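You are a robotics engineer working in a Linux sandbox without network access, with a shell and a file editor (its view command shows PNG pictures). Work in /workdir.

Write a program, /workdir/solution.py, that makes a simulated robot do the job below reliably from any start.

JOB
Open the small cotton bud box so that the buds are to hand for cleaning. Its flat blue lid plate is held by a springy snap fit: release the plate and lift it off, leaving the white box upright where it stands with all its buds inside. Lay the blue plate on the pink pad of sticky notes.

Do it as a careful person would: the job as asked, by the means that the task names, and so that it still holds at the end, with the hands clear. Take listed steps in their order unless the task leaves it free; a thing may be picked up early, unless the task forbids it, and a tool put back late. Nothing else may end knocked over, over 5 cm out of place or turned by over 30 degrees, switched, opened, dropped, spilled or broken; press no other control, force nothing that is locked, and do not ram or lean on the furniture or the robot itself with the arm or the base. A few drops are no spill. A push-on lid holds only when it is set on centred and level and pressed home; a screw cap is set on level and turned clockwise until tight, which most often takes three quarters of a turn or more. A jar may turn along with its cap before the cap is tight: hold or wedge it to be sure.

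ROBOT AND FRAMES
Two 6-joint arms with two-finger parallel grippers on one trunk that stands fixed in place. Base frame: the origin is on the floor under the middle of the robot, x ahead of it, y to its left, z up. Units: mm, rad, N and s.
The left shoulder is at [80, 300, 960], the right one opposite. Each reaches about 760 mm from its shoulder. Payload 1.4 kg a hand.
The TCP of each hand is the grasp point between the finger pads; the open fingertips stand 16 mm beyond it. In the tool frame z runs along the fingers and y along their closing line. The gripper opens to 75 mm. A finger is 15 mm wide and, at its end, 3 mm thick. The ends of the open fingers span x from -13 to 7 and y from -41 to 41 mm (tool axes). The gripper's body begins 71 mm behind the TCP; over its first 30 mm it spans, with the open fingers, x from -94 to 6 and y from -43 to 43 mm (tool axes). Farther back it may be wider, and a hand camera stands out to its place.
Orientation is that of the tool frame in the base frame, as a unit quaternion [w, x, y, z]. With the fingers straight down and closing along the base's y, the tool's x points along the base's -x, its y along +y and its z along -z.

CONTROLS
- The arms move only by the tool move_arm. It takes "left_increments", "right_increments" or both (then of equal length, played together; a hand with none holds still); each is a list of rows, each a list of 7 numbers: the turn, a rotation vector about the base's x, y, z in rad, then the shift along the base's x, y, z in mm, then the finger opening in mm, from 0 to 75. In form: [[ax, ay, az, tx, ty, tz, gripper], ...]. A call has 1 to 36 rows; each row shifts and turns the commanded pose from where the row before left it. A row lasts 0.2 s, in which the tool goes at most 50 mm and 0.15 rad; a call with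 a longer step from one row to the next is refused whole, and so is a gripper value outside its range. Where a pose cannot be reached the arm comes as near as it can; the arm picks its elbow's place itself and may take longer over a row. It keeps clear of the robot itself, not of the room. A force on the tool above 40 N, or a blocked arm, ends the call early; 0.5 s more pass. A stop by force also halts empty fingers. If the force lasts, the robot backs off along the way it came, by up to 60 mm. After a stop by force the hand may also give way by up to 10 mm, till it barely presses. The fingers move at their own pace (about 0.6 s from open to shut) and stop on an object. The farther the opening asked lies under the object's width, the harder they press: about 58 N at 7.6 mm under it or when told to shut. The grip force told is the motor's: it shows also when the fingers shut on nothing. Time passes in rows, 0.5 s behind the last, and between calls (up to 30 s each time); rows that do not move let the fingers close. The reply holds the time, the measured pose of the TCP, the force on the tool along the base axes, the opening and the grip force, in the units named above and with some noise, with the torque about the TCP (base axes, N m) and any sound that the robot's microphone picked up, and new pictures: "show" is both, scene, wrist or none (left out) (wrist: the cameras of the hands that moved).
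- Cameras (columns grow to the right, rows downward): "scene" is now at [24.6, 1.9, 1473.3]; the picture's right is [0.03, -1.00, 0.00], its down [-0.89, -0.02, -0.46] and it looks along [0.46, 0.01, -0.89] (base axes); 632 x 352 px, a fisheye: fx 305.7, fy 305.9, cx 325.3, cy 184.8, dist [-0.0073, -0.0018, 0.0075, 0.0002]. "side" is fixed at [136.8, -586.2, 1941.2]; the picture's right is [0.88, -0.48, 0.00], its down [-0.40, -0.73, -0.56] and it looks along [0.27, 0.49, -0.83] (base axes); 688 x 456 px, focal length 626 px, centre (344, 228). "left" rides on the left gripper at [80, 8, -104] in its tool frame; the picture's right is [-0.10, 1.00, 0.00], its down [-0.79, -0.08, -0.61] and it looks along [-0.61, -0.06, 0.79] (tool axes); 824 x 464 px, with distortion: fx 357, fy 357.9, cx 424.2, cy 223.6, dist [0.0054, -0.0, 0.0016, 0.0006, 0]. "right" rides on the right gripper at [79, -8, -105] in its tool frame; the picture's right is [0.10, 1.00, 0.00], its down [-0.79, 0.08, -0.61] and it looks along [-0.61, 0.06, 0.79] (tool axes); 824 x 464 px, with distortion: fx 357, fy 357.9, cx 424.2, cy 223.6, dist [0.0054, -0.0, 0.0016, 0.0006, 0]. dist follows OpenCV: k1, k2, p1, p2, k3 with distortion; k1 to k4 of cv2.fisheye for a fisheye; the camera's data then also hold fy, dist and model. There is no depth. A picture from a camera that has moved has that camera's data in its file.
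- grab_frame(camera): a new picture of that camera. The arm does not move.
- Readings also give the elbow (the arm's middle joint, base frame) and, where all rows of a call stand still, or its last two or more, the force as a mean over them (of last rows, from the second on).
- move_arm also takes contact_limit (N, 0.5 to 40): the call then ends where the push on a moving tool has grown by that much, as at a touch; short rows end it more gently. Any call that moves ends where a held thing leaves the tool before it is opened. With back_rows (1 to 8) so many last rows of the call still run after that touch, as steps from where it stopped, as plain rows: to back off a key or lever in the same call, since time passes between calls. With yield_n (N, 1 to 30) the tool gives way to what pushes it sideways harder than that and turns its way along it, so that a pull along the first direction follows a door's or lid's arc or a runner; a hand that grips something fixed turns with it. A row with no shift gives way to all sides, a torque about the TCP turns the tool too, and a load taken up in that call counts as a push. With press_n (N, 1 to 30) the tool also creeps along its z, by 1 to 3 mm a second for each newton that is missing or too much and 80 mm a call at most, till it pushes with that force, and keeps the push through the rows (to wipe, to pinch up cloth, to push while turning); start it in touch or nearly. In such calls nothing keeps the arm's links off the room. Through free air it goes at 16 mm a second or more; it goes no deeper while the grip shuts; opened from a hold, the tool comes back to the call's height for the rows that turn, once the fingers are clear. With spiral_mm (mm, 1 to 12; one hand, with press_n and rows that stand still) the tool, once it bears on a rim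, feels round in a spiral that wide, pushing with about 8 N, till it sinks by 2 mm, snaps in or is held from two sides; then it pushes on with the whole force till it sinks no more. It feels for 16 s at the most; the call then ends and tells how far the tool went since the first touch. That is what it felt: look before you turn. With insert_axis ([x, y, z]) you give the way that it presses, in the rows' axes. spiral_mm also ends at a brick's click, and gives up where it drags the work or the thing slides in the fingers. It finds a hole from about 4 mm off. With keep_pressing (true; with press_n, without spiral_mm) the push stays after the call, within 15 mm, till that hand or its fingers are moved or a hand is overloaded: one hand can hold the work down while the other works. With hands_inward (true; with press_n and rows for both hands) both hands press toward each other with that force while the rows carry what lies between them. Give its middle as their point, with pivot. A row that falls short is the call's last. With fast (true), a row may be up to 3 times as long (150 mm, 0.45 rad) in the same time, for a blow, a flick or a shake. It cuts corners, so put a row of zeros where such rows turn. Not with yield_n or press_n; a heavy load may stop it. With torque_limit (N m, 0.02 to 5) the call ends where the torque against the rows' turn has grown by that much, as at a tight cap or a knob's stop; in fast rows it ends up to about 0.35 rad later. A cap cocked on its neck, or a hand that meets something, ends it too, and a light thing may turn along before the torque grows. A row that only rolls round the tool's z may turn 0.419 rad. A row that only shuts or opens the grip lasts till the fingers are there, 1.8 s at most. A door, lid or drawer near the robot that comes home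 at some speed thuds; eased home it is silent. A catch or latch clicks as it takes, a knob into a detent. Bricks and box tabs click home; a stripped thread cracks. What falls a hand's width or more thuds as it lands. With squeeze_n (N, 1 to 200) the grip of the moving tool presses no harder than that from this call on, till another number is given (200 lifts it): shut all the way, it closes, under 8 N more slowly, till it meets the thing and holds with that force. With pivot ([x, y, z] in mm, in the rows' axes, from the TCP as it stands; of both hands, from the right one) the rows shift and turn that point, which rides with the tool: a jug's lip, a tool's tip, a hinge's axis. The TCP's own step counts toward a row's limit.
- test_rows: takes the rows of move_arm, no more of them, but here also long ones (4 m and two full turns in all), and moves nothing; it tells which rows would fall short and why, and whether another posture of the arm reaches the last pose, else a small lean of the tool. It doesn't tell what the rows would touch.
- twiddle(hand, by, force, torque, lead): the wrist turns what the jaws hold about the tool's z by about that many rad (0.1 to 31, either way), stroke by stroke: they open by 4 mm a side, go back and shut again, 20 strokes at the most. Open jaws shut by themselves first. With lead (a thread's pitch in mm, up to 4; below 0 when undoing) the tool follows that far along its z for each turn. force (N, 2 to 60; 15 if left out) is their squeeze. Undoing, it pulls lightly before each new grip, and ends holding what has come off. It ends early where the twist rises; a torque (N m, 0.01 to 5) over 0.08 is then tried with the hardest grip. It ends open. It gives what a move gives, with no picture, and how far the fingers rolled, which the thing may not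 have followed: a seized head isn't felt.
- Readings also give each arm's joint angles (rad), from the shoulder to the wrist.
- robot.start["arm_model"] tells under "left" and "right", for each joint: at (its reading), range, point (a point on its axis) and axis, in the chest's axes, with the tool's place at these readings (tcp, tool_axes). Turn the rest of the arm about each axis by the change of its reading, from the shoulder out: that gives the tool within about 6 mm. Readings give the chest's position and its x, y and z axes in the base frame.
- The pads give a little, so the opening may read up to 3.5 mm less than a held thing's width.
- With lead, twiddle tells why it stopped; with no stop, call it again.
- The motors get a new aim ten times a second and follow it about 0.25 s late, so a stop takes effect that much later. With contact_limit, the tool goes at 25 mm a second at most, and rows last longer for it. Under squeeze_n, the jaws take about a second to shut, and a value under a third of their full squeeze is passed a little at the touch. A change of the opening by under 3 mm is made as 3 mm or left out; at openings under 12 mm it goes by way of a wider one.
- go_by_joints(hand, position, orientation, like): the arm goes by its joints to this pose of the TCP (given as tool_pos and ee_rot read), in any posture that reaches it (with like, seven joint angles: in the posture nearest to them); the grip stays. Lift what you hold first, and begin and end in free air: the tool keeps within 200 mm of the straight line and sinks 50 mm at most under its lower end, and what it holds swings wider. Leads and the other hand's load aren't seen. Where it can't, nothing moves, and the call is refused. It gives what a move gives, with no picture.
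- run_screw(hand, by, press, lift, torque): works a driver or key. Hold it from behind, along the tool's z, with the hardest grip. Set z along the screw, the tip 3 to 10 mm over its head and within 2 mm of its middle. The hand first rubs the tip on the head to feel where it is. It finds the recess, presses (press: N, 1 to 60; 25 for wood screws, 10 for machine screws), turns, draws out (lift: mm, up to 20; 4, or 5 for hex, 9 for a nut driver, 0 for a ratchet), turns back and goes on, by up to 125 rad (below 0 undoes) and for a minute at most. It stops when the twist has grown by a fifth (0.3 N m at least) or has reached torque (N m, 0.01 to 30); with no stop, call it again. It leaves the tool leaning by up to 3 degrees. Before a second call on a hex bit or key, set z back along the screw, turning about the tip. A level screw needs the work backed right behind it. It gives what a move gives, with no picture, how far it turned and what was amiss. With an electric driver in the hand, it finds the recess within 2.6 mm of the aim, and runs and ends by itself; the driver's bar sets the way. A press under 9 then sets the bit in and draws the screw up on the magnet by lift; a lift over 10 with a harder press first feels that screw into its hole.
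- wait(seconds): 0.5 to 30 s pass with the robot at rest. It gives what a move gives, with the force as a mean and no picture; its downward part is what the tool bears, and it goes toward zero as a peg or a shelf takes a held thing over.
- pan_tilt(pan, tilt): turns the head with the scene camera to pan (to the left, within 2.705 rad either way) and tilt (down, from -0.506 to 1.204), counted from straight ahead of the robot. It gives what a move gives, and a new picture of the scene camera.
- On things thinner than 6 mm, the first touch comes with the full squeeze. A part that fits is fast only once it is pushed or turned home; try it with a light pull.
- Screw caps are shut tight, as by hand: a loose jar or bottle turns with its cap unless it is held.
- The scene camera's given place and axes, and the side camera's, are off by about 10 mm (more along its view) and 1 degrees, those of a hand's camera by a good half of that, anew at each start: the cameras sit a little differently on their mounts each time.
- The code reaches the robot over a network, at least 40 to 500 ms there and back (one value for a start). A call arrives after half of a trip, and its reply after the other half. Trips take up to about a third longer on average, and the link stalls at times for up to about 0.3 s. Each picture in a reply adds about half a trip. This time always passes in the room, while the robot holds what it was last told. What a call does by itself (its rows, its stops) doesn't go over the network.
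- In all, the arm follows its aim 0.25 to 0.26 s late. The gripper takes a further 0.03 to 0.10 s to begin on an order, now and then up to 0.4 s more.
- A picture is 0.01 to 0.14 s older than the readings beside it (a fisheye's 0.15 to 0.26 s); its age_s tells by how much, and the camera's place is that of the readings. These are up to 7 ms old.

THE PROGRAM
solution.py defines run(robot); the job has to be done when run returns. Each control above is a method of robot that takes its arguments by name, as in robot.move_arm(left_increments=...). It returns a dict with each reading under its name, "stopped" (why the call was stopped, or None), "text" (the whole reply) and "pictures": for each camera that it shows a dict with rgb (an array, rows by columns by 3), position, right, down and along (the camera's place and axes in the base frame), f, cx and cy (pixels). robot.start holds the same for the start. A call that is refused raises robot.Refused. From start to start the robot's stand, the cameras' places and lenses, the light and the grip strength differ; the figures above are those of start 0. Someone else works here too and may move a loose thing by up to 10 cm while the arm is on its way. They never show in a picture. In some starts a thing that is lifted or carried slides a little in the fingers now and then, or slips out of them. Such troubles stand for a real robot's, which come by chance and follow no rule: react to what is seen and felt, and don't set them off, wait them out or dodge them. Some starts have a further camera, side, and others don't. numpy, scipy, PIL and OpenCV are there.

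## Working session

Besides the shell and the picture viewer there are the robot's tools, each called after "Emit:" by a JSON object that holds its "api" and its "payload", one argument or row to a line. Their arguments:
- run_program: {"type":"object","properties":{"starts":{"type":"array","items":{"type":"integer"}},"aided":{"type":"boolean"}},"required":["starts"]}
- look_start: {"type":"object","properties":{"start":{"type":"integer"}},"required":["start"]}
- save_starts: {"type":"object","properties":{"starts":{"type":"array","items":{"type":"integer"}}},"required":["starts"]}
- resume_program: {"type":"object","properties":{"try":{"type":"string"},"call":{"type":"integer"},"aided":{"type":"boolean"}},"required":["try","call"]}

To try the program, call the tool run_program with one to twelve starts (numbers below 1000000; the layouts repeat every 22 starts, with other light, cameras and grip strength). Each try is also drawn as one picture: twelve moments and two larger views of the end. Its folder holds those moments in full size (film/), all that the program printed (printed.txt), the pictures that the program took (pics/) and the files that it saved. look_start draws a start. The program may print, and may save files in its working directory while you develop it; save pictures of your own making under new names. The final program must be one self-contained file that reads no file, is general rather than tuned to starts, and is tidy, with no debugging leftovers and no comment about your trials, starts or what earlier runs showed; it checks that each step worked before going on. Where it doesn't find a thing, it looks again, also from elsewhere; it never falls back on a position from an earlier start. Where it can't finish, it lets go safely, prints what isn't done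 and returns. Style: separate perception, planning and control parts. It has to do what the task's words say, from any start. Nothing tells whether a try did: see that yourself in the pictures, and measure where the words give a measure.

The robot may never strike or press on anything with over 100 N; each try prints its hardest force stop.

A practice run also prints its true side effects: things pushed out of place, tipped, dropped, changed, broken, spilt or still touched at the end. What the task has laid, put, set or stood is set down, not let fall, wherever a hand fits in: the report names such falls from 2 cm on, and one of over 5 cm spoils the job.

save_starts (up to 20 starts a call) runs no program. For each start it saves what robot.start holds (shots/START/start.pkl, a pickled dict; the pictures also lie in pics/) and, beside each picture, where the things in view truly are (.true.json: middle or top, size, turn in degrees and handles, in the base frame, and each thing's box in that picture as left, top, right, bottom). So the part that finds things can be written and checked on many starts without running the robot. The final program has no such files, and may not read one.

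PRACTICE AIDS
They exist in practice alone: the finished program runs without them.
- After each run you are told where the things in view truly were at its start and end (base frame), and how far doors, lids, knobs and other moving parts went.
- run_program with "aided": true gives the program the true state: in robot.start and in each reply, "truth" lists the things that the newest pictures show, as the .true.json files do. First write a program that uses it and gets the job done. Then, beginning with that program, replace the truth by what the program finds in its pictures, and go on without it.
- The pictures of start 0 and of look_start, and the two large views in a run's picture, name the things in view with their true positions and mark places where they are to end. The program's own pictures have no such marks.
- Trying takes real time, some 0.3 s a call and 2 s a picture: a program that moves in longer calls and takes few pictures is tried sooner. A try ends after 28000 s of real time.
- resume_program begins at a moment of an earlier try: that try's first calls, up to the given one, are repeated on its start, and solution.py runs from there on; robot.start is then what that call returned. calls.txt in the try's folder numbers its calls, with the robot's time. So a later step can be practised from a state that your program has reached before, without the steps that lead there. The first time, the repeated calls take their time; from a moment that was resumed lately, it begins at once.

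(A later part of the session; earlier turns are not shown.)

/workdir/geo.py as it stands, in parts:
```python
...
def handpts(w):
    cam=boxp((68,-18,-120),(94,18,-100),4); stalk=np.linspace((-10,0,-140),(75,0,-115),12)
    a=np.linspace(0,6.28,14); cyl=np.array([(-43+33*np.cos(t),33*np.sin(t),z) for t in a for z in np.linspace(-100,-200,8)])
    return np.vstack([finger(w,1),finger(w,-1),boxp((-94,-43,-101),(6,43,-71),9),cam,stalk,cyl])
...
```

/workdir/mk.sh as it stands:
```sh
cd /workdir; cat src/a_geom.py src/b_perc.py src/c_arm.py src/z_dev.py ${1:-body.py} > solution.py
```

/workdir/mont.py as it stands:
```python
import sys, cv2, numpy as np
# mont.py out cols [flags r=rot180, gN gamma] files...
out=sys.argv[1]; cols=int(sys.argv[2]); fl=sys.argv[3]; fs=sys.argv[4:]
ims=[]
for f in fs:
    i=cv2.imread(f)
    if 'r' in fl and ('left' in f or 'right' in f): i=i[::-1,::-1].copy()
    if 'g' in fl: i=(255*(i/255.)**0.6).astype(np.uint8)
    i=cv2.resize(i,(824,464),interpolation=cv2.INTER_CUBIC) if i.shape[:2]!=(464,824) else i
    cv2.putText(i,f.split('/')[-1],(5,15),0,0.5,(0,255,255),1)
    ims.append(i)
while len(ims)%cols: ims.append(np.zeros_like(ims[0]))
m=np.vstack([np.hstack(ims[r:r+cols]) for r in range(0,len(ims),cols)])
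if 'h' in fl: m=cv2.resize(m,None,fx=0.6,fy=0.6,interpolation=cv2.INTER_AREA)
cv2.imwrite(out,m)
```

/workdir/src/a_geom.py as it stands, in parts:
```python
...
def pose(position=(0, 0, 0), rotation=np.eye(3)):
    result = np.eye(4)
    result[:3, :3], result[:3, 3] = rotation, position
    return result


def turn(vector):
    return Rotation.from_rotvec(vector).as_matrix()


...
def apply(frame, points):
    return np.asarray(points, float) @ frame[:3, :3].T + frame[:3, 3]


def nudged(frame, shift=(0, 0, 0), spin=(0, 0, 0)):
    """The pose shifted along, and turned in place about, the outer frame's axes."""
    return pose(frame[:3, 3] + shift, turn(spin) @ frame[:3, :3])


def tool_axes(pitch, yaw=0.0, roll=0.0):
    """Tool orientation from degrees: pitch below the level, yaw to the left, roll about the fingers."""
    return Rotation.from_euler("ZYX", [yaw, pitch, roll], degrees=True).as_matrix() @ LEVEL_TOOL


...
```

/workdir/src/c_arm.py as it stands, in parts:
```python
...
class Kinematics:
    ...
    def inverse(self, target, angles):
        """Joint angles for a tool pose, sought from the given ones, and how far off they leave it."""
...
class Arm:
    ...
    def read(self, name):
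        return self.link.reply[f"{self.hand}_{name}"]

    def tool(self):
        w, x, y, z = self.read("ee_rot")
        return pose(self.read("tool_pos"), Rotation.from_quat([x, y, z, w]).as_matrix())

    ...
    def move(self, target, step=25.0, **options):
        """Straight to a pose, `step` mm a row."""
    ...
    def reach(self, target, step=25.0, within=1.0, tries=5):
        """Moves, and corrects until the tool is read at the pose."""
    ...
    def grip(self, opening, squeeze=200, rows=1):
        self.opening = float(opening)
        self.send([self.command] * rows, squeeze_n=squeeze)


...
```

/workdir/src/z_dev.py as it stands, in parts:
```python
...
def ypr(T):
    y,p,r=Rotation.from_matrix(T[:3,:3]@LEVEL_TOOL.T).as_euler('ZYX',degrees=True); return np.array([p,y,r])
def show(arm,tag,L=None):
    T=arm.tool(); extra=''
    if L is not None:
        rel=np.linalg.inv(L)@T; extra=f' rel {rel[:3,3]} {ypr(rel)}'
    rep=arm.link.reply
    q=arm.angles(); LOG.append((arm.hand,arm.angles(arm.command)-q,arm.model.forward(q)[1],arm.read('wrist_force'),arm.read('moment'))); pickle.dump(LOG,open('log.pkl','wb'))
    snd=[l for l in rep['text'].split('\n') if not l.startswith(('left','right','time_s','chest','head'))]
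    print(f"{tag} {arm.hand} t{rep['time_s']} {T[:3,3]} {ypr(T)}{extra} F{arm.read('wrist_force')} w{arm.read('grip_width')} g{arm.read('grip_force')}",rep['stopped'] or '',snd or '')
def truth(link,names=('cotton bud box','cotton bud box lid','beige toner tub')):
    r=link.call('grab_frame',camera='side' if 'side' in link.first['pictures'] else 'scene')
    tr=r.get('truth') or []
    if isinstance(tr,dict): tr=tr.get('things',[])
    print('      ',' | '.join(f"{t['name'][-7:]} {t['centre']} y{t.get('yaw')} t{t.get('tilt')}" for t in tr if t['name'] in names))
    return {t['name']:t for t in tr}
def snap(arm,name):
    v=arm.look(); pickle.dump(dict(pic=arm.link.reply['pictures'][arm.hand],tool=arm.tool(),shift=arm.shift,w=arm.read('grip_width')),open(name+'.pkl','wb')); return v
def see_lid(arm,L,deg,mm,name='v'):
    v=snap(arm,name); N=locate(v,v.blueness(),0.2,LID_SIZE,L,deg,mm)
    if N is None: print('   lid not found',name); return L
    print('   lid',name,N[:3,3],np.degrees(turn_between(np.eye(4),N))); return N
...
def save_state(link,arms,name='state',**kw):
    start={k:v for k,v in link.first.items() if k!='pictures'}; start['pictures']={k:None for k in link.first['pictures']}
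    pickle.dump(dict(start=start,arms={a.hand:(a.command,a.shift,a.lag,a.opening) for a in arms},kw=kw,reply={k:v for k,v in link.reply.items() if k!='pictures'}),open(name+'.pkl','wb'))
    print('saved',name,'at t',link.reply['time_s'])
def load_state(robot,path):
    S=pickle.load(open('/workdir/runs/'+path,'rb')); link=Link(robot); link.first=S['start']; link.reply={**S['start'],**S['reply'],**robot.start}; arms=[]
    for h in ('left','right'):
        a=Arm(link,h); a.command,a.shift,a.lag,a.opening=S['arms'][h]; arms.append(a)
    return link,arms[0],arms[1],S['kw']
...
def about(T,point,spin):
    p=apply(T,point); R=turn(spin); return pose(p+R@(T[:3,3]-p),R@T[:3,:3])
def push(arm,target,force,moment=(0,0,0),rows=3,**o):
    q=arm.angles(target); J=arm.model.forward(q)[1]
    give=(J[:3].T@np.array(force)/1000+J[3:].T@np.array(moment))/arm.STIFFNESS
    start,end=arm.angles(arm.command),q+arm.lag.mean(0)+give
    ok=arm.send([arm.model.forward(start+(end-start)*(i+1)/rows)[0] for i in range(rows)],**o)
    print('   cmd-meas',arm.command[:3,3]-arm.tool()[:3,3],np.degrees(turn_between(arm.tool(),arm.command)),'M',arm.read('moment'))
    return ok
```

```bash
cd /workdir; cat > t4.py <<'E'
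exec(open('geo.py').read().split("if __name__")[0])
def reach2(h,T):
    best=(1e9,None)
    for q0 in ([0.4,0.9,1.3,-0.3,1.6,0],[0,0.9,1.0,0,2.2 if h=='left' else 0.8,-1.5 if h=='left' else 1.5]):
        q,e=KK[h].inverse(T,np.array(q0,float))
        if e<best[0]: best=(e,q)
    return best
TA=pose((-57,0,-16),tool_axes(14)); PA=apply(TA,handpts(66)); tree=cKDTree(PA)
for roll in (90,70,50,0):
 for pitch in (0,10):
  for yaw in (45,52,60):
    for x in (0,25):
      out=[]
      for s,h in ((1,'right'),(-1,'left')):
        R=tool_axes(pitch,yaw*s,roll*s); T=pose(np.array([x,-33*s,-11])-R@[5,0,16],R)
        out.append(h[0]+' '+' '.join('%3.0f/%.2f'%((lambda r:(r[0],r[1][2]))(reach2(h,pose(c)@T))) for c in [(680,70,934),(730,20,934),(680,20,934)]))
      print(roll,pitch,yaw,x,'clear %.0f'%tree.query(apply(T,handpts(15)))[0].min(),*out)
E
python3 t4.py
```

```text
90 0 45 0 clear 7 r   0/1.17   0/0.80   0/1.28 l   0/1.38   0/0.89   0/1.34
90 0 45 25 clear 3 r   0/0.94  23/0.29   0/1.08 l   0/1.19   0/0.43   0/1.14
90 0 52 0 clear 16 r   0/1.02   0/0.41   0/1.13 l   0/1.23   0/0.59   0/1.19
90 0 52 25 clear 7 r   0/0.72  23/0.47   0/0.88 l   0/1.00  16/0.52   0/0.96
90 0 60 0 clear 27 r   0/0.75  22/0.43   0/0.90 l   0/1.00  15/0.52   0/0.97
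90 0 60 25 clear 27 r   9/0.12  46/0.03   0/0.47 l   0/0.68  43/0.33   0/0.61
90 10 45 0 clear 6 r   0/1.15   0/0.76   0/1.26 l   0/1.36   0/0.86   0/1.32
90 10 45 25 clear 2 r   0/0.91   8/0.03   0/1.05 l   0/1.16   0/0.19   0/1.12
90 10 52 0 clear 15 r   0/0.99   1/0.39   0/1.11 l   0/1.20   0/0.52   0/1.17
90 10 52 25 clear 4 r   0/0.67  25/0.50   0/0.85 l   0/0.97  21/0.08   0/0.92
90 10 60 0 clear 26 r   0/0.71  24/0.51   0/0.86 l   0/0.96  22/0.33   0/0.93
90 10 60 25 clear 21 r  11/0.08  49/0.42   0/0.29 l   0/0.59  40/0.54   0/0.53
70 0 45 0 clear 22 r   0/1.19   0/0.83   0/1.30 l   0/1.40   0/0.92   0/1.36
70 0 45 25 clear 17 r   0/0.97   2/0.44   0/1.10 l   0/1.21   0/0.52   0/1.17
70 0 52 0 clear 28 r   0/1.05   0/0.51   0/1.16 l   0/1.26   0/0.65   0/1.22
70 0 52 25 clear 26 r   0/0.76  21/0.09   0/0.92 l   0/1.03  15/0.41   0/0.99
70 0 60 0 clear 34 r   0/0.80  19/0.38   0/0.94 l   0/1.04  13/0.48   0/1.00
70 0 60 25 clear 37 r   4/0.03  43/0.03   0/0.56 l   0/0.74  40/0.33   0/0.68
70 10 45 0 clear 7 r   0/1.13   0/0.74   0/1.25 l   0/1.36   0/0.84   0/1.31
70 10 45 25 clear 2 r   0/0.89   9/0.03   0/1.04 l   0/1.16   2/0.03   0/1.11
70 10 52 0 clear 16 r   0/0.98   2/0.03   0/1.10 l   0/1.20   0/0.50   0/1.16
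70 10 52 25 clear 10 r   0/0.65  26/0.47   0/0.83 l   0/0.96  21/0.03   0/0.92
70 10 60 0 clear 29 r   0/0.70  24/0.50   0/0.86 l   0/0.96  20/0.03   0/0.93
70 10 60 25 clear 27 r  12/0.08  50/0.42   0/0.24 l   0/0.60  47/0.19   0/0.53
50 0 45 0 clear 19 r   0/1.23   0/0.90   0/1.34 l   0/1.44   0/0.98   0/1.40
50 0 45 25 clear 28 r   0/1.01   0/0.46   0/1.14 l   0/1.26   0/0.64   0/1.21
50 0 52 0 clear 24 r   0/1.10   0/0.65   0/1.21 l   0/1.31   0/0.76   0/1.27
50 0 52 25 clear 39 r   0/0.83  15/0.09   0/0.98 l   0/1.10   8/0.41   0/1.05
50 0 60 0 clear 29 r   0/0.88  12/0.43   0/1.01 l   0/1.11   7/0.10   0/1.08
50 0 60 25 clear 49 r   0/0.43  36/0.03   0/0.70 l   0/0.84  31/0.40   0/0.79
50 10 45 0 clear 15 r   0/1.14   0/0.76   0/1.26 l   0/1.37   0/0.87   0/1.33
50 10 45 25 clear 22 r   0/0.90   8/0.05   0/1.05 l   0/1.18   0/0.33   0/1.12
50 10 52 0 clear 25 r   0/1.00   0/0.35   0/1.12 l   0/1.23   0/0.58   0/1.19
50 10 52 25 clear 34 r   0/0.68  22/0.53   0/0.87 l   0/1.00  18/0.03   0/0.95
50 10 60 0 clear 31 r   0/0.75  21/0.03   0/0.90 l   0/1.01  16/0.03   0/0.97
50 10 60 25 clear 48 r  10/0.33  45/0.47   0/0.48 l   0/0.69  39/0.24   0/0.63
0 0 45 0 clear 3 r   0/1.34   0/1.09   0/1.47 l   0/1.60   0/1.18   0/1.54
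0 0 45 25 clear 14 r   0/1.16   0/0.83   0/1.30 l   0/1.44   0/0.94   0/1.37
0 0 52 0 clear 10 r   0/1.27   0/0.97   0/1.39 l   0/1.50   0/1.06   0/1.45
0 0 52 25 clear 23 r   0/1.07   0/0.63   0/1.20 l   0/1.33   0/0.77   0/1.27
0 0 60 0 clear 16 r   0/1.14   0/0.75   0/1.26 l   0/1.37   0/0.86   0/1.32
0 0 60 25 clear 31 r   0/0.90   8/0.46   0/1.05 l   0/1.17   0/0.29   0/1.12
0 10 45 0 clear 1 r   0/1.23   0/0.94   0/1.36 l   0/1.50   0/1.05   0/1.44
0 10 45 25 clear 12 r   0/1.02   0/0.59   0/1.18 l   0/1.33   0/0.76   0/1.26
0 10 52 0 clear 9 r   0/1.15   0/0.80   0/1.28 l   0/1.41   0/0.91   0/1.35
0 10 52 25 clear 22 r   0/0.91   4/0.03   0/1.07 l   0/1.22   0/0.50   0/1.16
0 10 60 0 clear 16 r   0/1.01   0/0.47   0/1.14 l   0/1.26   0/0.65   0/1.21
0 10 60 25 clear 32 r   0/0.71  23/0.33   0/0.90 l   0/1.04  14/0.42   0/0.98
```

```bash
cd /workdir; cat > body.py <<'E'
def tip(x,y,z,R): return pose(np.array([x,y,z])-R@[5,0,16],R)
def run(robot):
    link,A,B,kw=load_state(robot,'018_start0/state.pkl'); LA=kw['LA']
    T0=A.tool(); side=LA[:3,1]
    A.grip(55,200,rows=2)
    for d,f,m in [(1,2,.3),(2,4,.4)]:
        ok=push(A,about(T0,(0,0,13),side*np.radians(d)),(0,0,-f),side*f*0.1*m); show(A,f'f{f:.1f} d{d}',LA); truth(link)
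    LB=pose((680,69,934))
    B.reach(LB@pose((-28,-90,50),tool_axes(25,62)),10,3); LB=see_lid(B,LB,4,15,'b1')
    R=tool_axes(4,54,80)
    B.move(LB@tip(-15,-80,15,R)); show(B,'b',LB); LB=see_lid(B,LB,(1,1,1),4,'b2')
    B.reach(LB@tip(-15,-55,-8,R),8); show(B,'b',LB); LB=see_lid(B,LB,(1,1,1),4,'b3'); truth(link)
    save_state(link,(A,B),LA=LA,LB=LB,T0=T0)
    for y in (-45,-38,-34,-31):
        B.move(LB@tip(-10,y,-10,R),2); show(B,f'to {y}',LB); print('     tip',apply(np.linalg.inv(LB)@B.tool(),[5,0,16])); show(A,'',LA)
    snap(B,'b4'); snap(A,'a'); truth(link)
    save_state(link,(A,B),'state2',LA=LA,LB=LB,T0=T0)
E
sh mk.sh
```

```text
(no output)
```

Emit:
{"api": "resume_program", "payload": {
  "try": "018_start0",
  "call": 55,
  "aided": true
}}

```text
start 0: the program ran to its end; ended at 82 s after 22 calls; force stops 0; side effects: toner box/cap is still touched; cotton bud box is still touched; cotton bud box/cap is still touched; picture: runs/022_start0/film.png
truly, at the start (base frame, mm): cotton bud box middle [680.0, 70.0, 921.0], turned 0.0 degrees; black USB plug middle [543.0, 243.0, 804.0], turned -59.0 degrees; black USB lead middle [568.0, 411.0, 802.0]; sticky notes middle [530.0, 70.0, 805.0], turned 0.0 degrees; second white USB plug middle [644.0, 489.0, 804.0], turned -23.0 degrees; white USB lead middle [524.0, 605.0, 809.0]; toner tub lid middle [680.0, 70.0, 907.0], turned 0.0 degrees; cotton bud box lid middle [680.0, 70.0, 932.0], turned 0.0 degrees; beige toner tub middle [680.0, 70.0, 853.0], turned 0.0 degrees; inspection lamp middle [600.0, 623.0, 955.0], turned 20.0 degrees; second black USB plug middle [786.0, 334.0, 804.0], turned -42.0 degrees; dark grey laptop middle [564.0, 280.0, 521.0], turned -90.0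 degrees; black laptop lid middle [568.0, 242.0, 510.0], turned to -0.0 degrees (shut 0.0, open 135.0); black laptop middle [568.0, 242.0, 497.0], turned -91.0 degrees
truly, at the end (base frame, mm): cotton bud box middle [681.0, 69.0, 921.0], turned 1.0 degrees; cotton bud box lid middle [681.0, 69.0, 932.0], turned 1.0 degrees; toner tub lid middle [680.0, 70.0, 907.0], turned 0.0 degrees; beige toner tub middle [680.0, 70.0, 853.0], turned 0.0 degrees; sticky notes middle [530.0, 70.0, 805.0], turned 0.0 degrees; pen pot middle [860.0, 250.0, 849.0], turned 0.0 degrees; second black USB plug middle [786.0, 334.0, 804.0], turned -42.0 degrees; black USB lead middle [568.0, 411.0, 802.0]; glue gun middle [632.0, -29.0, 505.0], turned 0.0 degrees; second white USB plug middle [644.0, 489.0, 804.0], turned -23.0 degrees; black laptop lid middle [568.0, 242.0, 510.0], turned to -0.0 degrees (shut 0.0, open 135.0)
truly, parts that move: black laptop lid turns from 0 (shut) to 135 (open) degrees: -0 at the start, -0 to -0 on the way, -0 at the end
   cmd-meas [ -6.8   3.8 -19.4] [2.  4.1 0.1] M [-0.11, -0.27, -0.1]
f2.0 d1 left t62.4 [620.6  64.9 931.2] [ 7.9  0.3 -5. ] rel [-61.3  -1.5 -16.9] [ 9.4 -0.1  0.1] F[-3.3, 1.9, 0.6] w65.1 g57.3  
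       bud box [681.0, 69.0, 921.0] y1.0 t0 | box lid [681.0, 69.0, 932.0] y1.0 t0 | ner tub [680.0, 70.0, 853.0] y0.0 t0
   cmd-meas [-16.3   6.8 -41.6] [ 4.3  8.3 -0.2] M [0.0, -0.43, 0.07]
f4.0 d2 left t63.7 [621.8  65.8 930. ] [ 8.5  0.2 -5.1] rel [-60.1  -0.5 -18. ] [10.1 -0.2  0. ] F[-0.3, -0.6, 1.0] w65.1 g56.9  
       bud box [681.0, 69.0, 921.0] y1.0 t0 | box lid [681.0, 69.0, 932.0] y1.0 t0 | ner tub [680.0, 70.0, 853.0] y0.0 t0
   lid not found b1
b right t70.3 [660.1 -26.8 955.5] [ 3.7 54.1 79.4] rel [-19.9 -95.8  21.5] [ 3.7 54.1 79.4] F[-0.3, -0.3, 2.1] w0.0 g42.7  
   lid not found b2
b right t74.6 [660.1  -2.3 928.5] [ 3.9 54.  79.8] rel [-19.9 -71.3  -5.5] [ 3.9 54.  79.8] F[-5.3, -1.7, 3.5] w0.0 g43.0  
   lid not found b3
       bud box [681.0, 69.0, 921.0] y1.0 t0 | box lid [681.0, 69.0, 932.0] y1.0 t0 | ner tub [680.0, 70.0, 853.0] y0.0 t0
saved state at t 74.6
to -45 right t76.8 [665.7   7.7 930.8] [ 3.8 54.1 79.7] rel [-14.3 -61.3  -3.2] [ 3.8 54.1 79.7] F[-5.1, -1.7, 0.6] w0.0 g42.9  
     tip [ -9.  -45.5  -5.2]
 left t76.8 [621.6  65.6 930. ] [ 8.7  0.3 -5. ] rel [-60.3  -0.7 -18. ] [10.3 -0.1  0.1] F[1.2, 0.3, 1.2] w65.1 g57.5  
to -38 right t78.6 [667.   13.6 928.1] [ 3.6 53.5 80. ] rel [-13.  -55.4  -5.9] [ 3.6 53.5 80. ] F[-6.0, -1.3, 2.4] w0.0 g43.2  
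     tip [ -7.5 -39.7  -7.8]
 left t78.6 [621.6  65.7 930. ] [ 8.8  0.3 -5. ] rel [-60.3  -0.6 -18. ] [10.3 -0.1  0.1] F[-0.1, -0.7, 1.9] w65.1 g57.5  
to -34 right t80.2 [667.8  15.1 925.9] [ 3.9 53.3 79.9] rel [-12.2 -53.9  -8.1] [ 3.9 53.3 79.9] F[-5.6, -2.4, 1.7] w0.0 g42.5  
     tip [ -6.6 -38.2 -10.1]
 left t80.2 [621.6  65.8 930. ] [ 8.8  0.3 -5. ] rel [-60.3  -0.5 -18. ] [10.3 -0.1  0.1] F[0.1, 0.3, 2.8] w65.1 g57.6  
to -31 right t81.8 [668.8  16.3 925.3] [ 4.3 53.  80. ] rel [-11.2 -52.7  -8.7] [ 4.3 53.  80. ] F[0.2, -1.8, 1.2] w0.0 g42.8  
     tip [ -5.6 -37.  -10.8]
 left t81.8 [621.7  65.9 930. ] [ 8.8  0.3 -5. ] rel [-60.2  -0.4 -18. ] [10.3 -0.1  0.1] F[0.5, -0.1, 2.4] w65.1 g56.6  
       bud box [681.0, 69.0, 921.0] y1.0 t0 | box lid [681.0, 69.0, 932.0] y1.0 t0 | ner tub [680.0, 70.0, 853.0] y0.0 t0
saved state2 at t 81.8
```

```bash
cd /workdir; P=runs/022_start0/pics; python3 mont.py m0.png 2 g $(ls $P/*right.png | sed -n '1p;3p;4p') $(ls $P/*left.png); tail -3 runs/022_start0/calls.txt
```

```text
75 81.8 s grab_frame
76 82.0 s grab_frame
77 82.0 s grab_frame
```

View /workdir/m0.png

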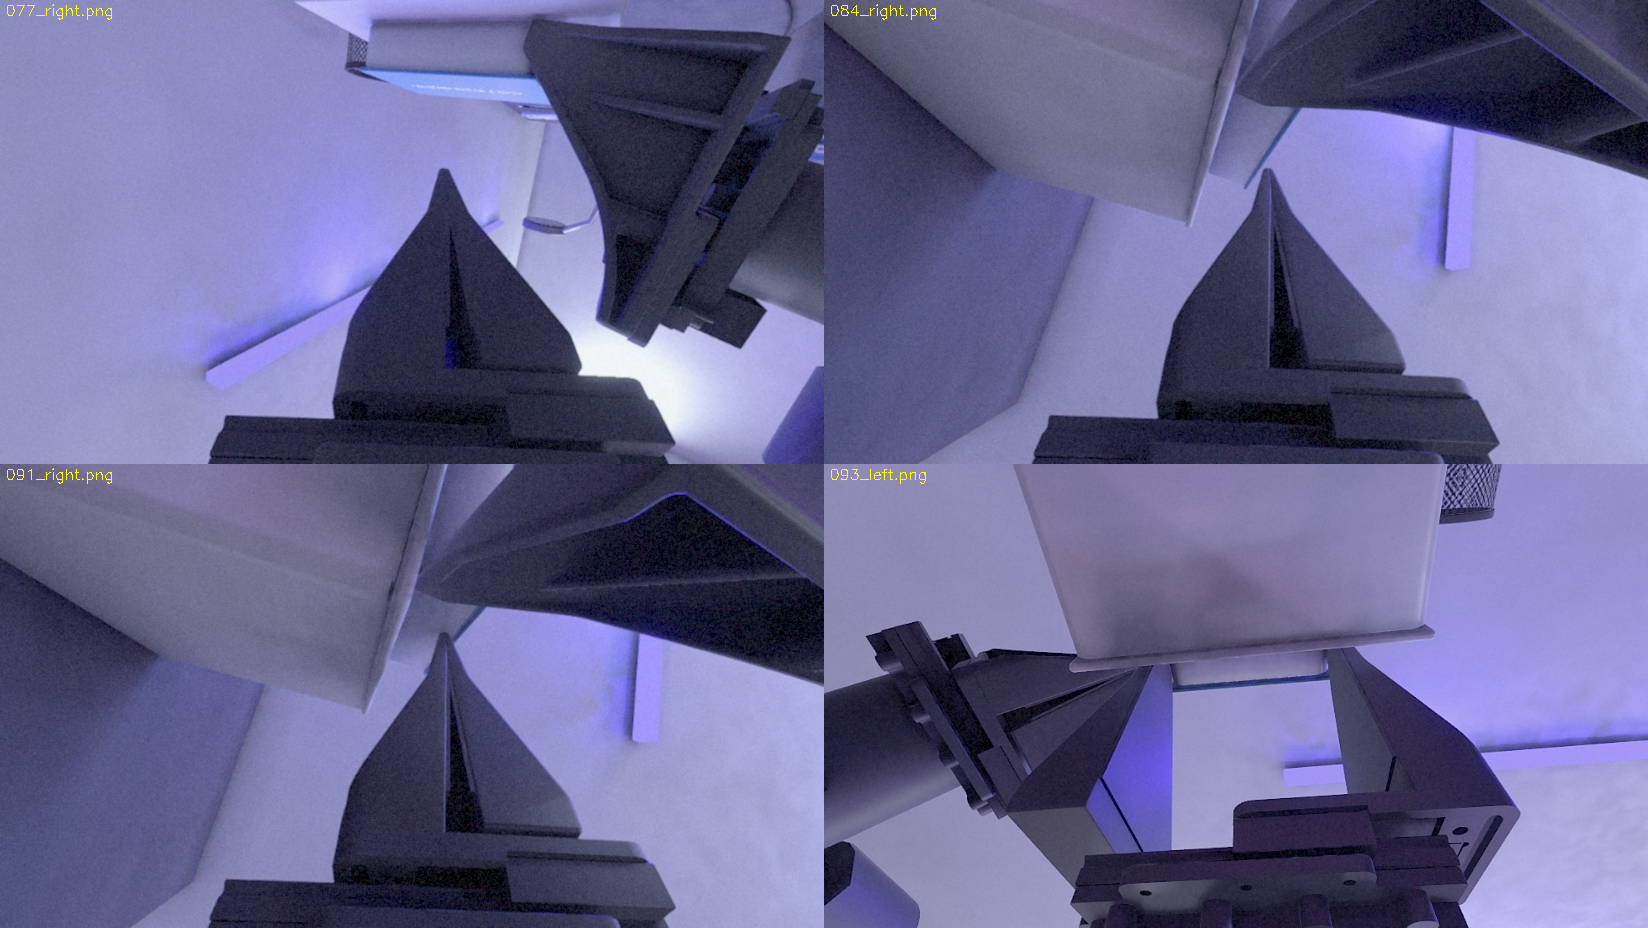

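```bash
cd /workdir; cat > body.py <<'E'
def tip(x,y,z,R): return pose(np.array([x,y,z])-R@[5,0,16],R)
def run(robot):
    link,A,B,kw=load_state(robot,'022_start0/state2.pkl'); LA=kw['LA']; LB=kw['LB']
    R=tool_axes(4,54,80)
    B.move(LB@tip(-10,-26,-13,R),2); show(B,'in',LB)
    for w in (4,8,12,16,20,24):
        B.grip(w,200,rows=2); show(B,f'w{w}',LB); show(A,'',LA); truth(link); snap(B,'b'); snap(A,'a')
    save_state(link,(A,B),'state',LA=LA,LB=LB,T0=kw['T0'])
    for w in (18,12,6):
        B.grip(w,200,rows=2); show(B,f'w{w}',LB); truth(link)
    snap(A,'a')
E
sh mk.sh
```

```text
(no output)
```

Emit:
{"api": "resume_program", "payload": {
  "try": "022_start0",
  "call": 77,
  "aided": true
}}

```text
start 0: the program ran to its end; ended at 97 s after 32 calls; force stops 0; side effects: toner box/cap is still touched; cotton bud box is still touched; cotton bud box/cap is still touched; picture: runs/023_start0/film.png
truly, at the start (base frame, mm): cotton bud box middle [680.0, 70.0, 921.0], turned 0.0 degrees; black USB plug middle [543.0, 243.0, 804.0], turned -59.0 degrees; black USB lead middle [568.0, 411.0, 802.0]; sticky notes middle [530.0, 70.0, 805.0], turned 0.0 degrees; second white USB plug middle [644.0, 489.0, 804.0], turned -23.0 degrees; white USB lead middle [524.0, 605.0, 809.0]; toner tub lid middle [680.0, 70.0, 907.0], turned 0.0 degrees; cotton bud box lid middle [680.0, 70.0, 932.0], turned 0.0 degrees; beige toner tub middle [680.0, 70.0, 853.0], turned 0.0 degrees; inspection lamp middle [600.0, 623.0, 955.0], turned 20.0 degrees; second black USB plug middle [786.0, 334.0, 804.0], turned -42.0 degrees; dark grey laptop middle [564.0, 280.0, 521.0], turned -90.0 degrees; black laptop lid middle [568.0, 242.0, 510.0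], turned to -0.0 degrees (shut 0.0, open 135.0); black laptop middle [568.0, 242.0, 497.0], turned -91.0 degrees
truly, at the end (base frame, mm): cotton bud box middle [682.0, 78.0, 921.0], turned 3.0 degrees; cotton bud box lid middle [681.0, 76.0, 935.0], turned -3.0 degrees; toner tub lid middle [680.0, 71.0, 907.0], turned 0.0 degrees; beige toner tub middle [680.0, 71.0, 853.0], turned 0.0 degrees; sticky notes middle [530.0, 70.0, 805.0], turned 0.0 degrees; pen pot middle [860.0, 250.0, 849.0], turned 0.0 degrees; second black USB plug middle [786.0, 334.0, 804.0], turned -42.0 degrees; black USB lead middle [568.0, 411.0, 802.0]; glue gun middle [632.0, -29.0, 505.0], turned 0.0 degrees; second white USB plug middle [644.0, 489.0, 804.0], turned -23.0 degrees; black laptop lid middle [568.0, 242.0, 510.0], turned to -0.0 degrees (shut 0.0, open 135.0)
truly, parts that move: black laptop lid turns from 0 (shut) to 135 (open) degrees: -0 at the start, -0 to -0 on the way, -0 at the end
8.3 929.9] [ 8.9  0.9 -5. ] rel [-59.8   2.  -17.9] [10.4  0.6  0.2] F[-0.2, 0.2, 2.6] w65.1 g57.2  
       bud box [682.0, 75.0, 921.0] y2.0 t0 | box lid [682.0, 75.0, 932.0] y2.0 t0 | ner tub [680.0, 70.0, 853.0] y0.0 t0
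w12 right t88.4 [669.9  21.2 921.8] [ 4.3 52.6 80.1] rel [-10.1 -47.8 -12.2] [ 4.3 52.6 80.1] F[-3.7, -3.9, 0.9] w12.0 g0.2  ['heard: pop']
 left t88.4 [622.1  68.7 929.7] [ 8.9  1.  -5. ] rel [-59.8   2.4 -18.1] [10.4  0.7  0.1] F[0.3, -0.5, 2.2] w65.1 g57.2  ['heard: pop']
       bud box [682.0, 75.0, 921.0] y2.0 t0 | box lid [682.0, 76.0, 932.0] y2.0 t1 | ner tub [680.0, 70.0, 853.0] y0.0 t0
w16 right t89.9 [669.   24.6 926.3] [ 3.7 53.2 79.6] rel [-11.  -44.4  -7.7] [ 3.7 53.2 79.6] F[-2.9, -3.7, 2.1] w15.9 g0.2  
 left t89.9 [622.2  69.2 929.7] [ 8.9  1.1 -5. ] rel [-59.7   2.9 -18. ] [10.4  0.8  0.2] F[-0.2, 0.1, 2.4] w65.1 g57.1  
       bud box [682.0, 76.0, 921.0] y2.0 t0 | box lid [682.0, 77.0, 936.0] y1.0 t6 | ner tub [680.0, 70.0, 853.0] y0.0 t0
w20 right t91.2 [668.9  25.  927. ] [ 3.3 53.2 79.6] rel [-11.1 -44.   -7. ] [ 3.3 53.2 79.6] F[-2.4, -2.6, 1.2] w19.9 g0.0  
 left t91.2 [622.3  69.2 929.9] [ 8.9  1.1 -5. ] rel [-59.6   2.9 -17.8] [10.4  0.8  0.2] F[-0.1, -0.2, 2.2] w65.1 g56.4  
       bud box [682.0, 76.0, 921.0] y2.0 t0 | box lid [682.0, 77.0, 937.0] y1.0 t10 | ner tub [680.0, 71.0, 853.0] y0.0 t0
w24 right t92.5 [669.   25.4 929.2] [ 2.9 53.1 79.5] rel [-11.  -43.6  -4.8] [ 2.9 53.1 79.5] F[2.2, -2.1, 0.6] w23.9 g0.1  
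 left t92.5 [622.4  69.3 929.9] [ 8.9  1.2 -4.9] rel [-59.5   3.  -17.8] [10.4  0.9  0.2] F[1.1, -0.5, 2.6] w65.1 g57.4  
       bud box [682.0, 77.0, 921.0] y2.0 t0 | box lid [682.0, 78.0, 939.0] y1.0 t14 | ner tub [680.0, 71.0, 853.0] y0.0 t0
saved state at t 92.5
w18 right t94.1 [668.8  25.3 928.4] [ 3.  53.1 79.4] rel [-11.2 -43.7  -5.6] [ 3.  53.1 79.4] F[-2.0, -3.0, 1.1] w17.9 g0.1  
       bud box [682.0, 77.0, 921.0] y2.0 t0 | box lid [682.0, 78.0, 937.0] y1.0 t10 | ner tub [680.0, 71.0, 853.0] y0.0 t0
w12 right t95.4 [668.6  25.  924.3] [ 3.7 53.2 79.9] rel [-11.4 -44.   -9.7] [ 3.7 53.2 79.9] F[-4.1, -2.5, 2.2] w12.0 g0.6  
       bud box [682.0, 77.0, 921.0] y2.0 t0 | box lid [681.0, 76.0, 935.0] y-4.0 t3 | ner tub [680.0, 71.0, 853.0] y0.0 t0
w6 right t96.7 [669.3  25.1 927. ] [ 3.2 53.1 79.7] rel [-10.7 -43.9  -7. ] [ 3.2 53.1 79.7] F[-3.2, -3.7, 0.6] w5.9 g0.6  
       bud box [682.0, 78.0, 921.0] y3.0 t0 | box lid [681.0, 76.0, 935.0] y-3.0 t2 | ner tub [680.0, 71.0, 853.0] y0.0 t0
```

```bash
cd /workdir; P=runs/023_start0/pics; head -8 runs/023_start0/printed.txt | cut -c1-170; python3 mont.py m0.png 2 rg $(ls $P/*left.png | sed -n '2p;4p;6p;7p') $(ls $P/*right.png | sed -n '3p;6p');  sed -n '78,112p' runs/023_start0/calls.txt | grep move | tr '\n' ';'
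```

```text
in right t84.3 [670.7  19.9 922.6] [ 4.1 52.5 80.1] rel [ -9.3 -49.1 -11.4] [ 4.1 52.5 80.1] F[-5.1, -4.2, 2.6] w0.0 g42.7  
w4 right t85.4 [670.1  20.8 922.2] [ 4.2 52.5 80. ] rel [ -9.9 -48.2 -11.8] [ 4.2 52.5 80. ] F[-4.2, -3.5, 1.4] w4.0 g0.2  
 left t85.4 [622.1  68.  929.9] [ 8.9  0.8 -5.1] rel [-59.8   1.7 -17.9] [10.4  0.5  0.1] F[0.6, -0.1, 1.7] w65.1 g57.0  
       bud box [682.0, 74.0, 921.0] y2.0 t0 | box lid [682.0, 74.0, 932.0] y2.0 t0 | ner tub [680.0, 70.0, 853.0] y0.0 t0
w8 right t86.9 [670.1  21.1 922.5] [ 4.  52.7 80.2] rel [ -9.9 -47.9 -11.5] [ 4.  52.7 80.2] F[-5.5, -4.8, 1.4] w7.9 g0.1  
 left t86.9 [622.1  68.3 929.9] [ 8.9  0.9 -5. ] rel [-59.8   2.  -17.9] [10.4  0.6  0.2] F[-0.2, 0.2, 2.6] w65.1 g57.2  
       bud box [682.0, 75.0, 921.0] y2.0 t0 | box lid [682.0, 75.0, 932.0] y2.0 t0 | ner tub [680.0, 70.0, 853.0] y0.0 t0
w12 right t88.4 [669.9  21.2 921.8] [ 4.3 52.6 80.1] rel [-10.1 -47.8 -12.2] [ 4.3 52.6 80.1] F[-3.7, -3.9, 0.9] w12.0 g0.2  ['heard: pop']
78 84.3 s move_arm;79 85.4 s move_arm;83 86.9 s move_arm;87 88.4 s move_arm;91 89.9 s move_arm;95 91.2 s move_arm;99 92.5 s move_arm;103 94.1 s move_arm;105 95.4 s move_arm;107 96.7 s move_arm;
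```

View /workdir/m0.png

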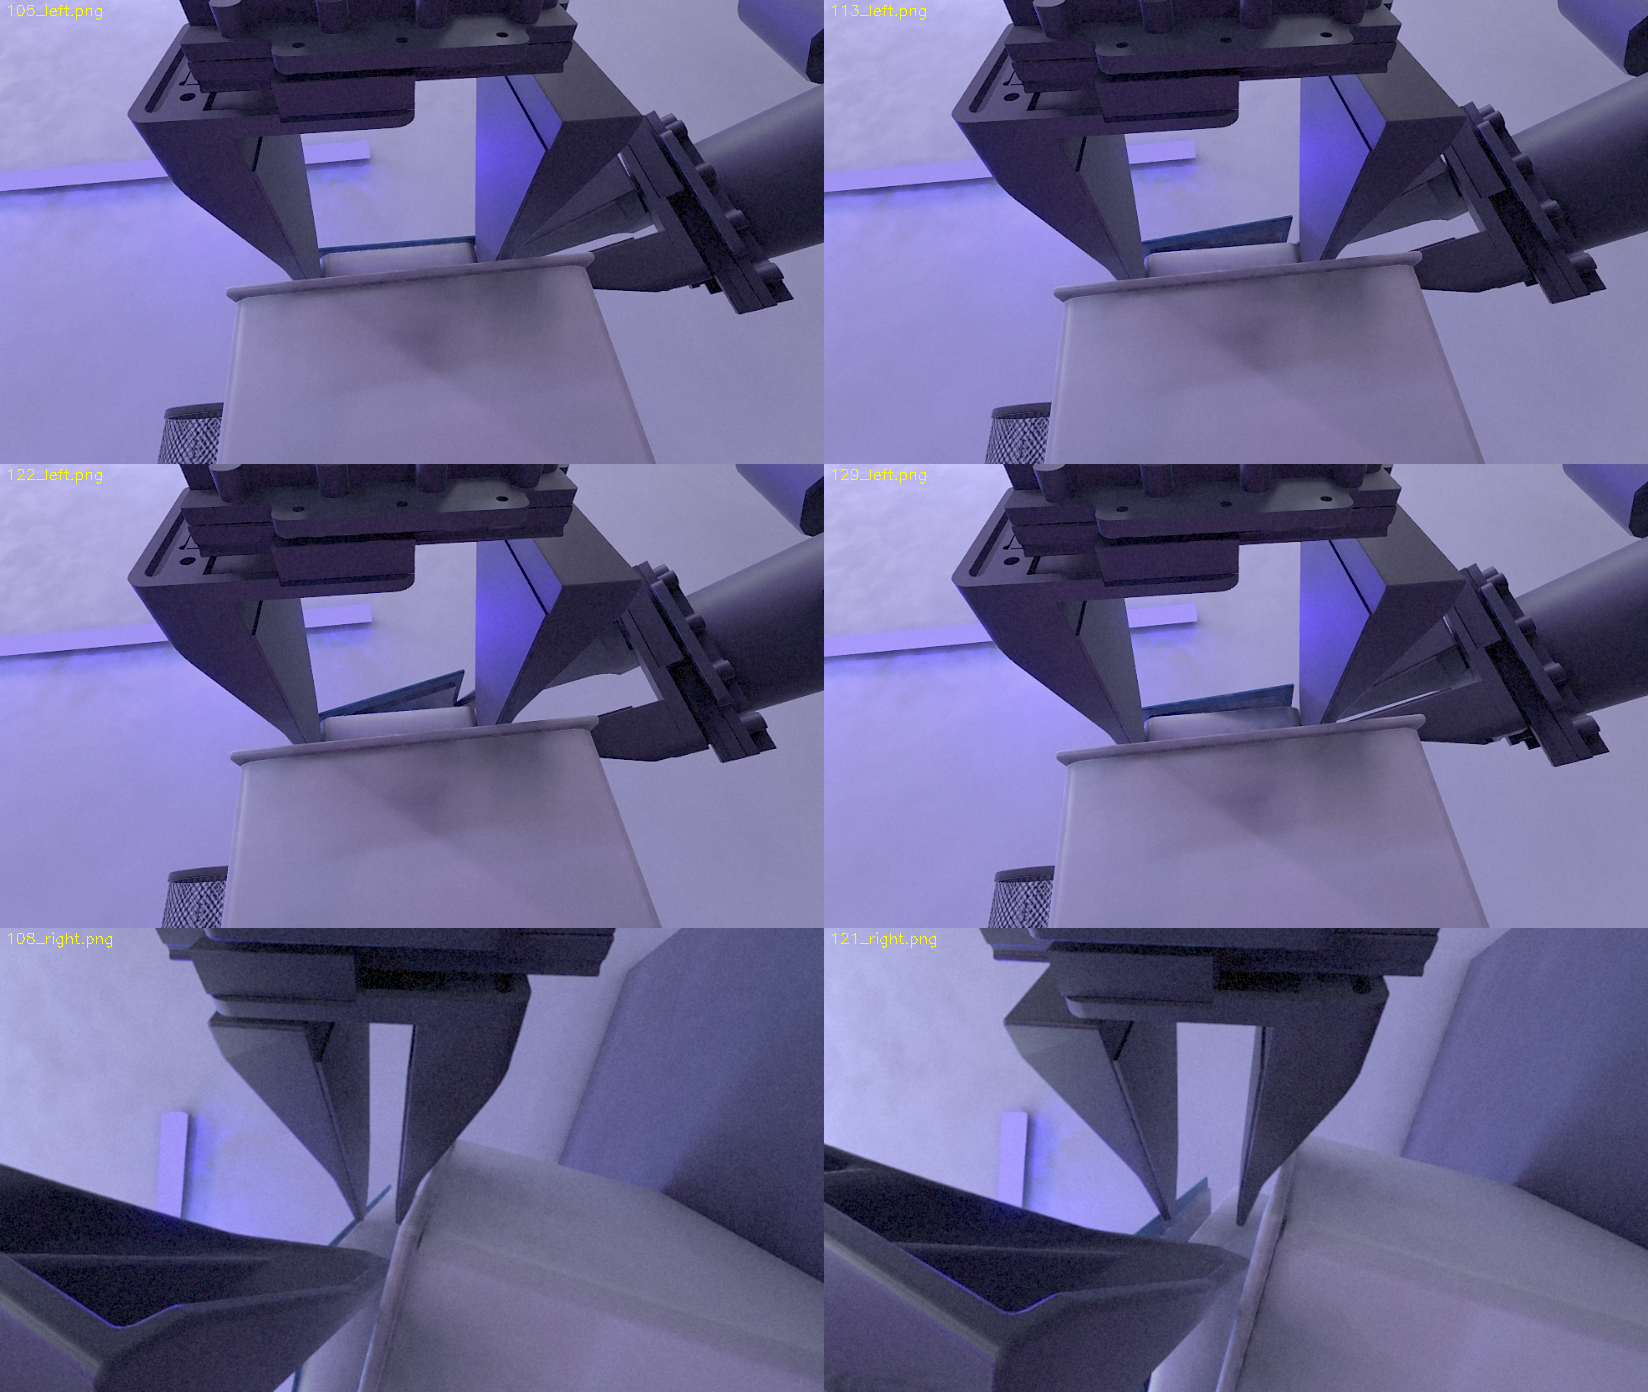

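```bash
cd /workdir; cat > body.py <<'E'
def tip(x,y,z,R): return pose(np.array([x,y,z])-R@[5,0,16],R)
def run(robot):
    link,A,B,kw=load_state(robot,'023_start0/state.pkl'); LA=kw['LA']; LB=kw['LB']; B.opening=16.
    B.move(B.tool()); show(B,'relax',LB); truth(link)
    T=A.tool(); push(A,T,(0,0,0),rows=4); show(A,'relax',LA); truth(link)
    rel=np.linalg.inv(LA)@A.tool(); LA=LA@pose((rel[0,3]+61,rel[1,3],0),turn((0,0,np.radians(ypr(rel)[1]))))
    A.grip(75,200,rows=2); show(A,'open',LA); truth(link); snap(A,'a')
    A.reach(LA@pose((-60,0,3),tool_axes(22)),3); show(A,'up',LA); truth(link); snap(A,'a')
    A.reach(LA@pose((-40,0,3),tool_axes(22)),3); show(A,'in',LA); show(B,'',LB); truth(link); snap(A,'a'); snap(B,'b')
    A.grip(55,12,rows=3); show(A,'grip',LA); truth(link); snap(A,'a')
    A.move(nudged(A.tool(),(0,0,15)),2); show(A,'lift',LA); truth(link); snap(A,'a'); snap(B,'b')
    B.move(nudged(B.tool(),(-8,-35,15)),4); show(B,'back',LB); truth(link)
    A.move(nudged(A.tool(),(-10,0,25)),4); show(A,'lift',LA); truth(link); snap(A,'a'); snap(B,'b')
    save_state(link,(A,B),'state',LA=LA,LB=LB)
E
sh mk.sh
```

```text
(no output)
```

Emit:
{"api": "resume_program", "payload": {
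  "try": "023_start0",
  "call": 91,
  "aided": true
}}

```text
start 0: the program ran to its end; ended at 121 s after 35 calls; force stops 0; side effects: none; picture: runs/024_start0/film.png
truly, at the start (base frame, mm): cotton bud box middle [680.0, 70.0, 921.0], turned 0.0 degrees; black USB plug middle [543.0, 243.0, 804.0], turned -59.0 degrees; black USB lead middle [568.0, 411.0, 802.0]; sticky notes middle [530.0, 70.0, 805.0], turned 0.0 degrees; second white USB plug middle [644.0, 489.0, 804.0], turned -23.0 degrees; white USB lead middle [524.0, 605.0, 809.0]; toner tub lid middle [680.0, 70.0, 907.0], turned 0.0 degrees; cotton bud box lid middle [680.0, 70.0, 932.0], turned 0.0 degrees; beige toner tub middle [680.0, 70.0, 853.0], turned 0.0 degrees; inspection lamp middle [600.0, 623.0, 955.0], turned 20.0 degrees; second black USB plug middle [786.0, 334.0, 804.0], turned -42.0 degrees; dark grey laptop middle [564.0, 280.0, 521.0], turned -90.0 degrees; black laptop lid middle [568.0, 242.0, 510.0], turned to -0.0 degrees (shut 0.0, open 135.0); black laptop middle [568.0, 242.0, 497.0], turned -91.0 degrees
truly, at the end (base frame, mm): cotton bud box middle [707.0, 82.0, 921.0], turned -12.0 degrees; cotton bud box lid middle [707.0, 83.0, 934.0], turned -14.0 degrees; toner tub lid middle [680.0, 71.0, 907.0], turned 0.0 degrees; beige toner tub middle [680.0, 71.0, 853.0], turned 0.0 degrees; sticky notes middle [530.0, 70.0, 805.0], turned 0.0 degrees; black USB plug middle [543.0, 243.0, 804.0], turned -59.0 degrees; pen pot middle [860.0, 250.0, 849.0], turned 0.0 degrees; second black USB plug middle [786.0, 334.0, 804.0], turned -42.0 degrees; black USB lead middle [568.0, 411.0, 802.0]; glue gun middle [632.0, -29.0, 505.0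], turned 0.0 degrees; second white USB plug middle [644.0, 489.0, 804.0], turned -23.0 degrees
truly, parts that move: black laptop lid turns from 0 (shut) to 135 (open) degrees: -0 at the start, -0 to -0 on the way, -0 at the end
relax right t90.9 [669.5  23.9 926.6] [ 3.7 53.1 79.7] rel [-10.5 -45.1  -7.4] [ 3.7 53.1 79.7] F[-2.2, -1.1, 1.2] w15.9 g0.4  
       bud box [682.0, 76.0, 921.0] y2.0 t0 | box lid [682.0, 77.0, 936.0] y1.0 t6 | ner tub [680.0, 70.0, 853.0] y0.0 t0
   cmd-meas [-0.8 -1.8  0.6] [ 0.1  0.1 -0.1] M [-0.02, 0.04, 0.01]
relax left t92.4 [623.1  71.9 931.8] [ 8.7  1.5 -5. ] rel [-58.7   5.4 -15.7] [10.1  1.2  0.2] F[-2.4, 1.1, 0.7] w65.1 g57.3  
       bud box [682.0, 77.0, 921.0] y2.0 t0 | box lid [682.0, 77.0, 936.0] y1.0 t5 | ner tub [680.0, 70.0, 853.0] y0.0 t0
open left t93.7 [622.8  71.4 932. ] [ 8.7  1.7 -5. ] rel [-61.3   0.7 -15.6] [10.1  0.2  0.2] F[-2.8, 2.1, 1.1] w75.0 g0.0  
       bud box [682.0, 80.0, 921.0] y1.0 t0 | box lid [682.0, 81.0, 936.0] y-1.0 t6 | ner tub [680.0, 71.0, 853.0] y0.0 t0
up left t102.5 [624.2  73.3 951.4] [20.4  0.7 -5.5] rel [-59.3   0.8   3.9] [21.9  0.3 -0. ] F[1.9, -2.0, 1.3] w75.0 g0.0  
       bud box [686.0, 81.0, 921.0] y1.0 t0 | box lid [685.0, 83.0, 936.0] y-3.0 t5 | ner tub [680.0, 71.0, 853.0] y0.0 t0
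in left t109.8 [642.3  72.7 947.9] [21.2  0.  -5.1] rel [-41.4  -0.2  -0.2] [22.7 -0.3  0.4] F[-7.6, 1.1, 0.4] w75.0 g0.1  
 right t109.8 [674.1  22.6 926.4] [ 3.7 51.2 79.6] rel [ -5.9 -46.4  -7.6] [ 3.7 51.2 79.6] F[2.9, -0.3, -1.0] w15.9 g0.0  
       bud box [702.0, 78.0, 921.0] y-5.0 t0 | box lid [702.0, 78.0, 933.0] y-7.0 t1 | ner tub [680.0, 71.0, 853.0] y0.0 t0
grip left t112.8 [649.2  80.9 952.8] [19.7  1.3 -5.9] rel [-34.    7.3   5.2] [21.1  0.9 -0.4] F[-4.8, 1.4, 0.2] w54.0 g0.1  
       bud box [707.0, 81.0, 921.0] y-11.0 t0 | box lid [707.0, 82.0, 934.0] y-13.0 t1 | ner tub [680.0, 71.0, 853.0] y0.0 t0
lift left t115.4 [652.1  82.9 969.2] [19.   1.6 -6.4] rel [-30.6   7.7  21.7] [20.4  1.1 -1. ] F[-0.3, 0.6, -1.8] w54.0 g0.1  
       bud box [707.0, 82.0, 921.0] y-12.0 t0 | box lid [707.0, 83.0, 934.0] y-14.0 t1 | ner tub [680.0, 71.0, 853.0] y0.0 t0
back right t118.5 [660.6  -8.8 936.2] [ 4.2 52.9 80.4] rel [-19.4 -77.8   2.2] [ 4.2 52.9 80.4] F[5.9, 2.8, -1.9] w15.9 g0.0  
       bud box [707.0, 82.0, 921.0] y-12.0 t0 | box lid [707.0, 83.0, 934.0] y-14.0 t1 | ner tub [680.0, 71.0, 853.0] y0.0 t0
lift left t120.8 [642.9  86.  997.5] [18.5  2.4 -6.5] rel [-39.    8.6  50.4] [19.8  1.8 -1.1] F[3.9, -2.1, -0.6] w54.0 g0.0  
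       bud box [707.0, 82.0, 921.0] y-12.0 t0 | box lid [707.0, 83.0, 934.0] y-14.0 t1 | ner tub [680.0, 71.0, 853.0] y0.0 t0
saved state at t 120.8
```

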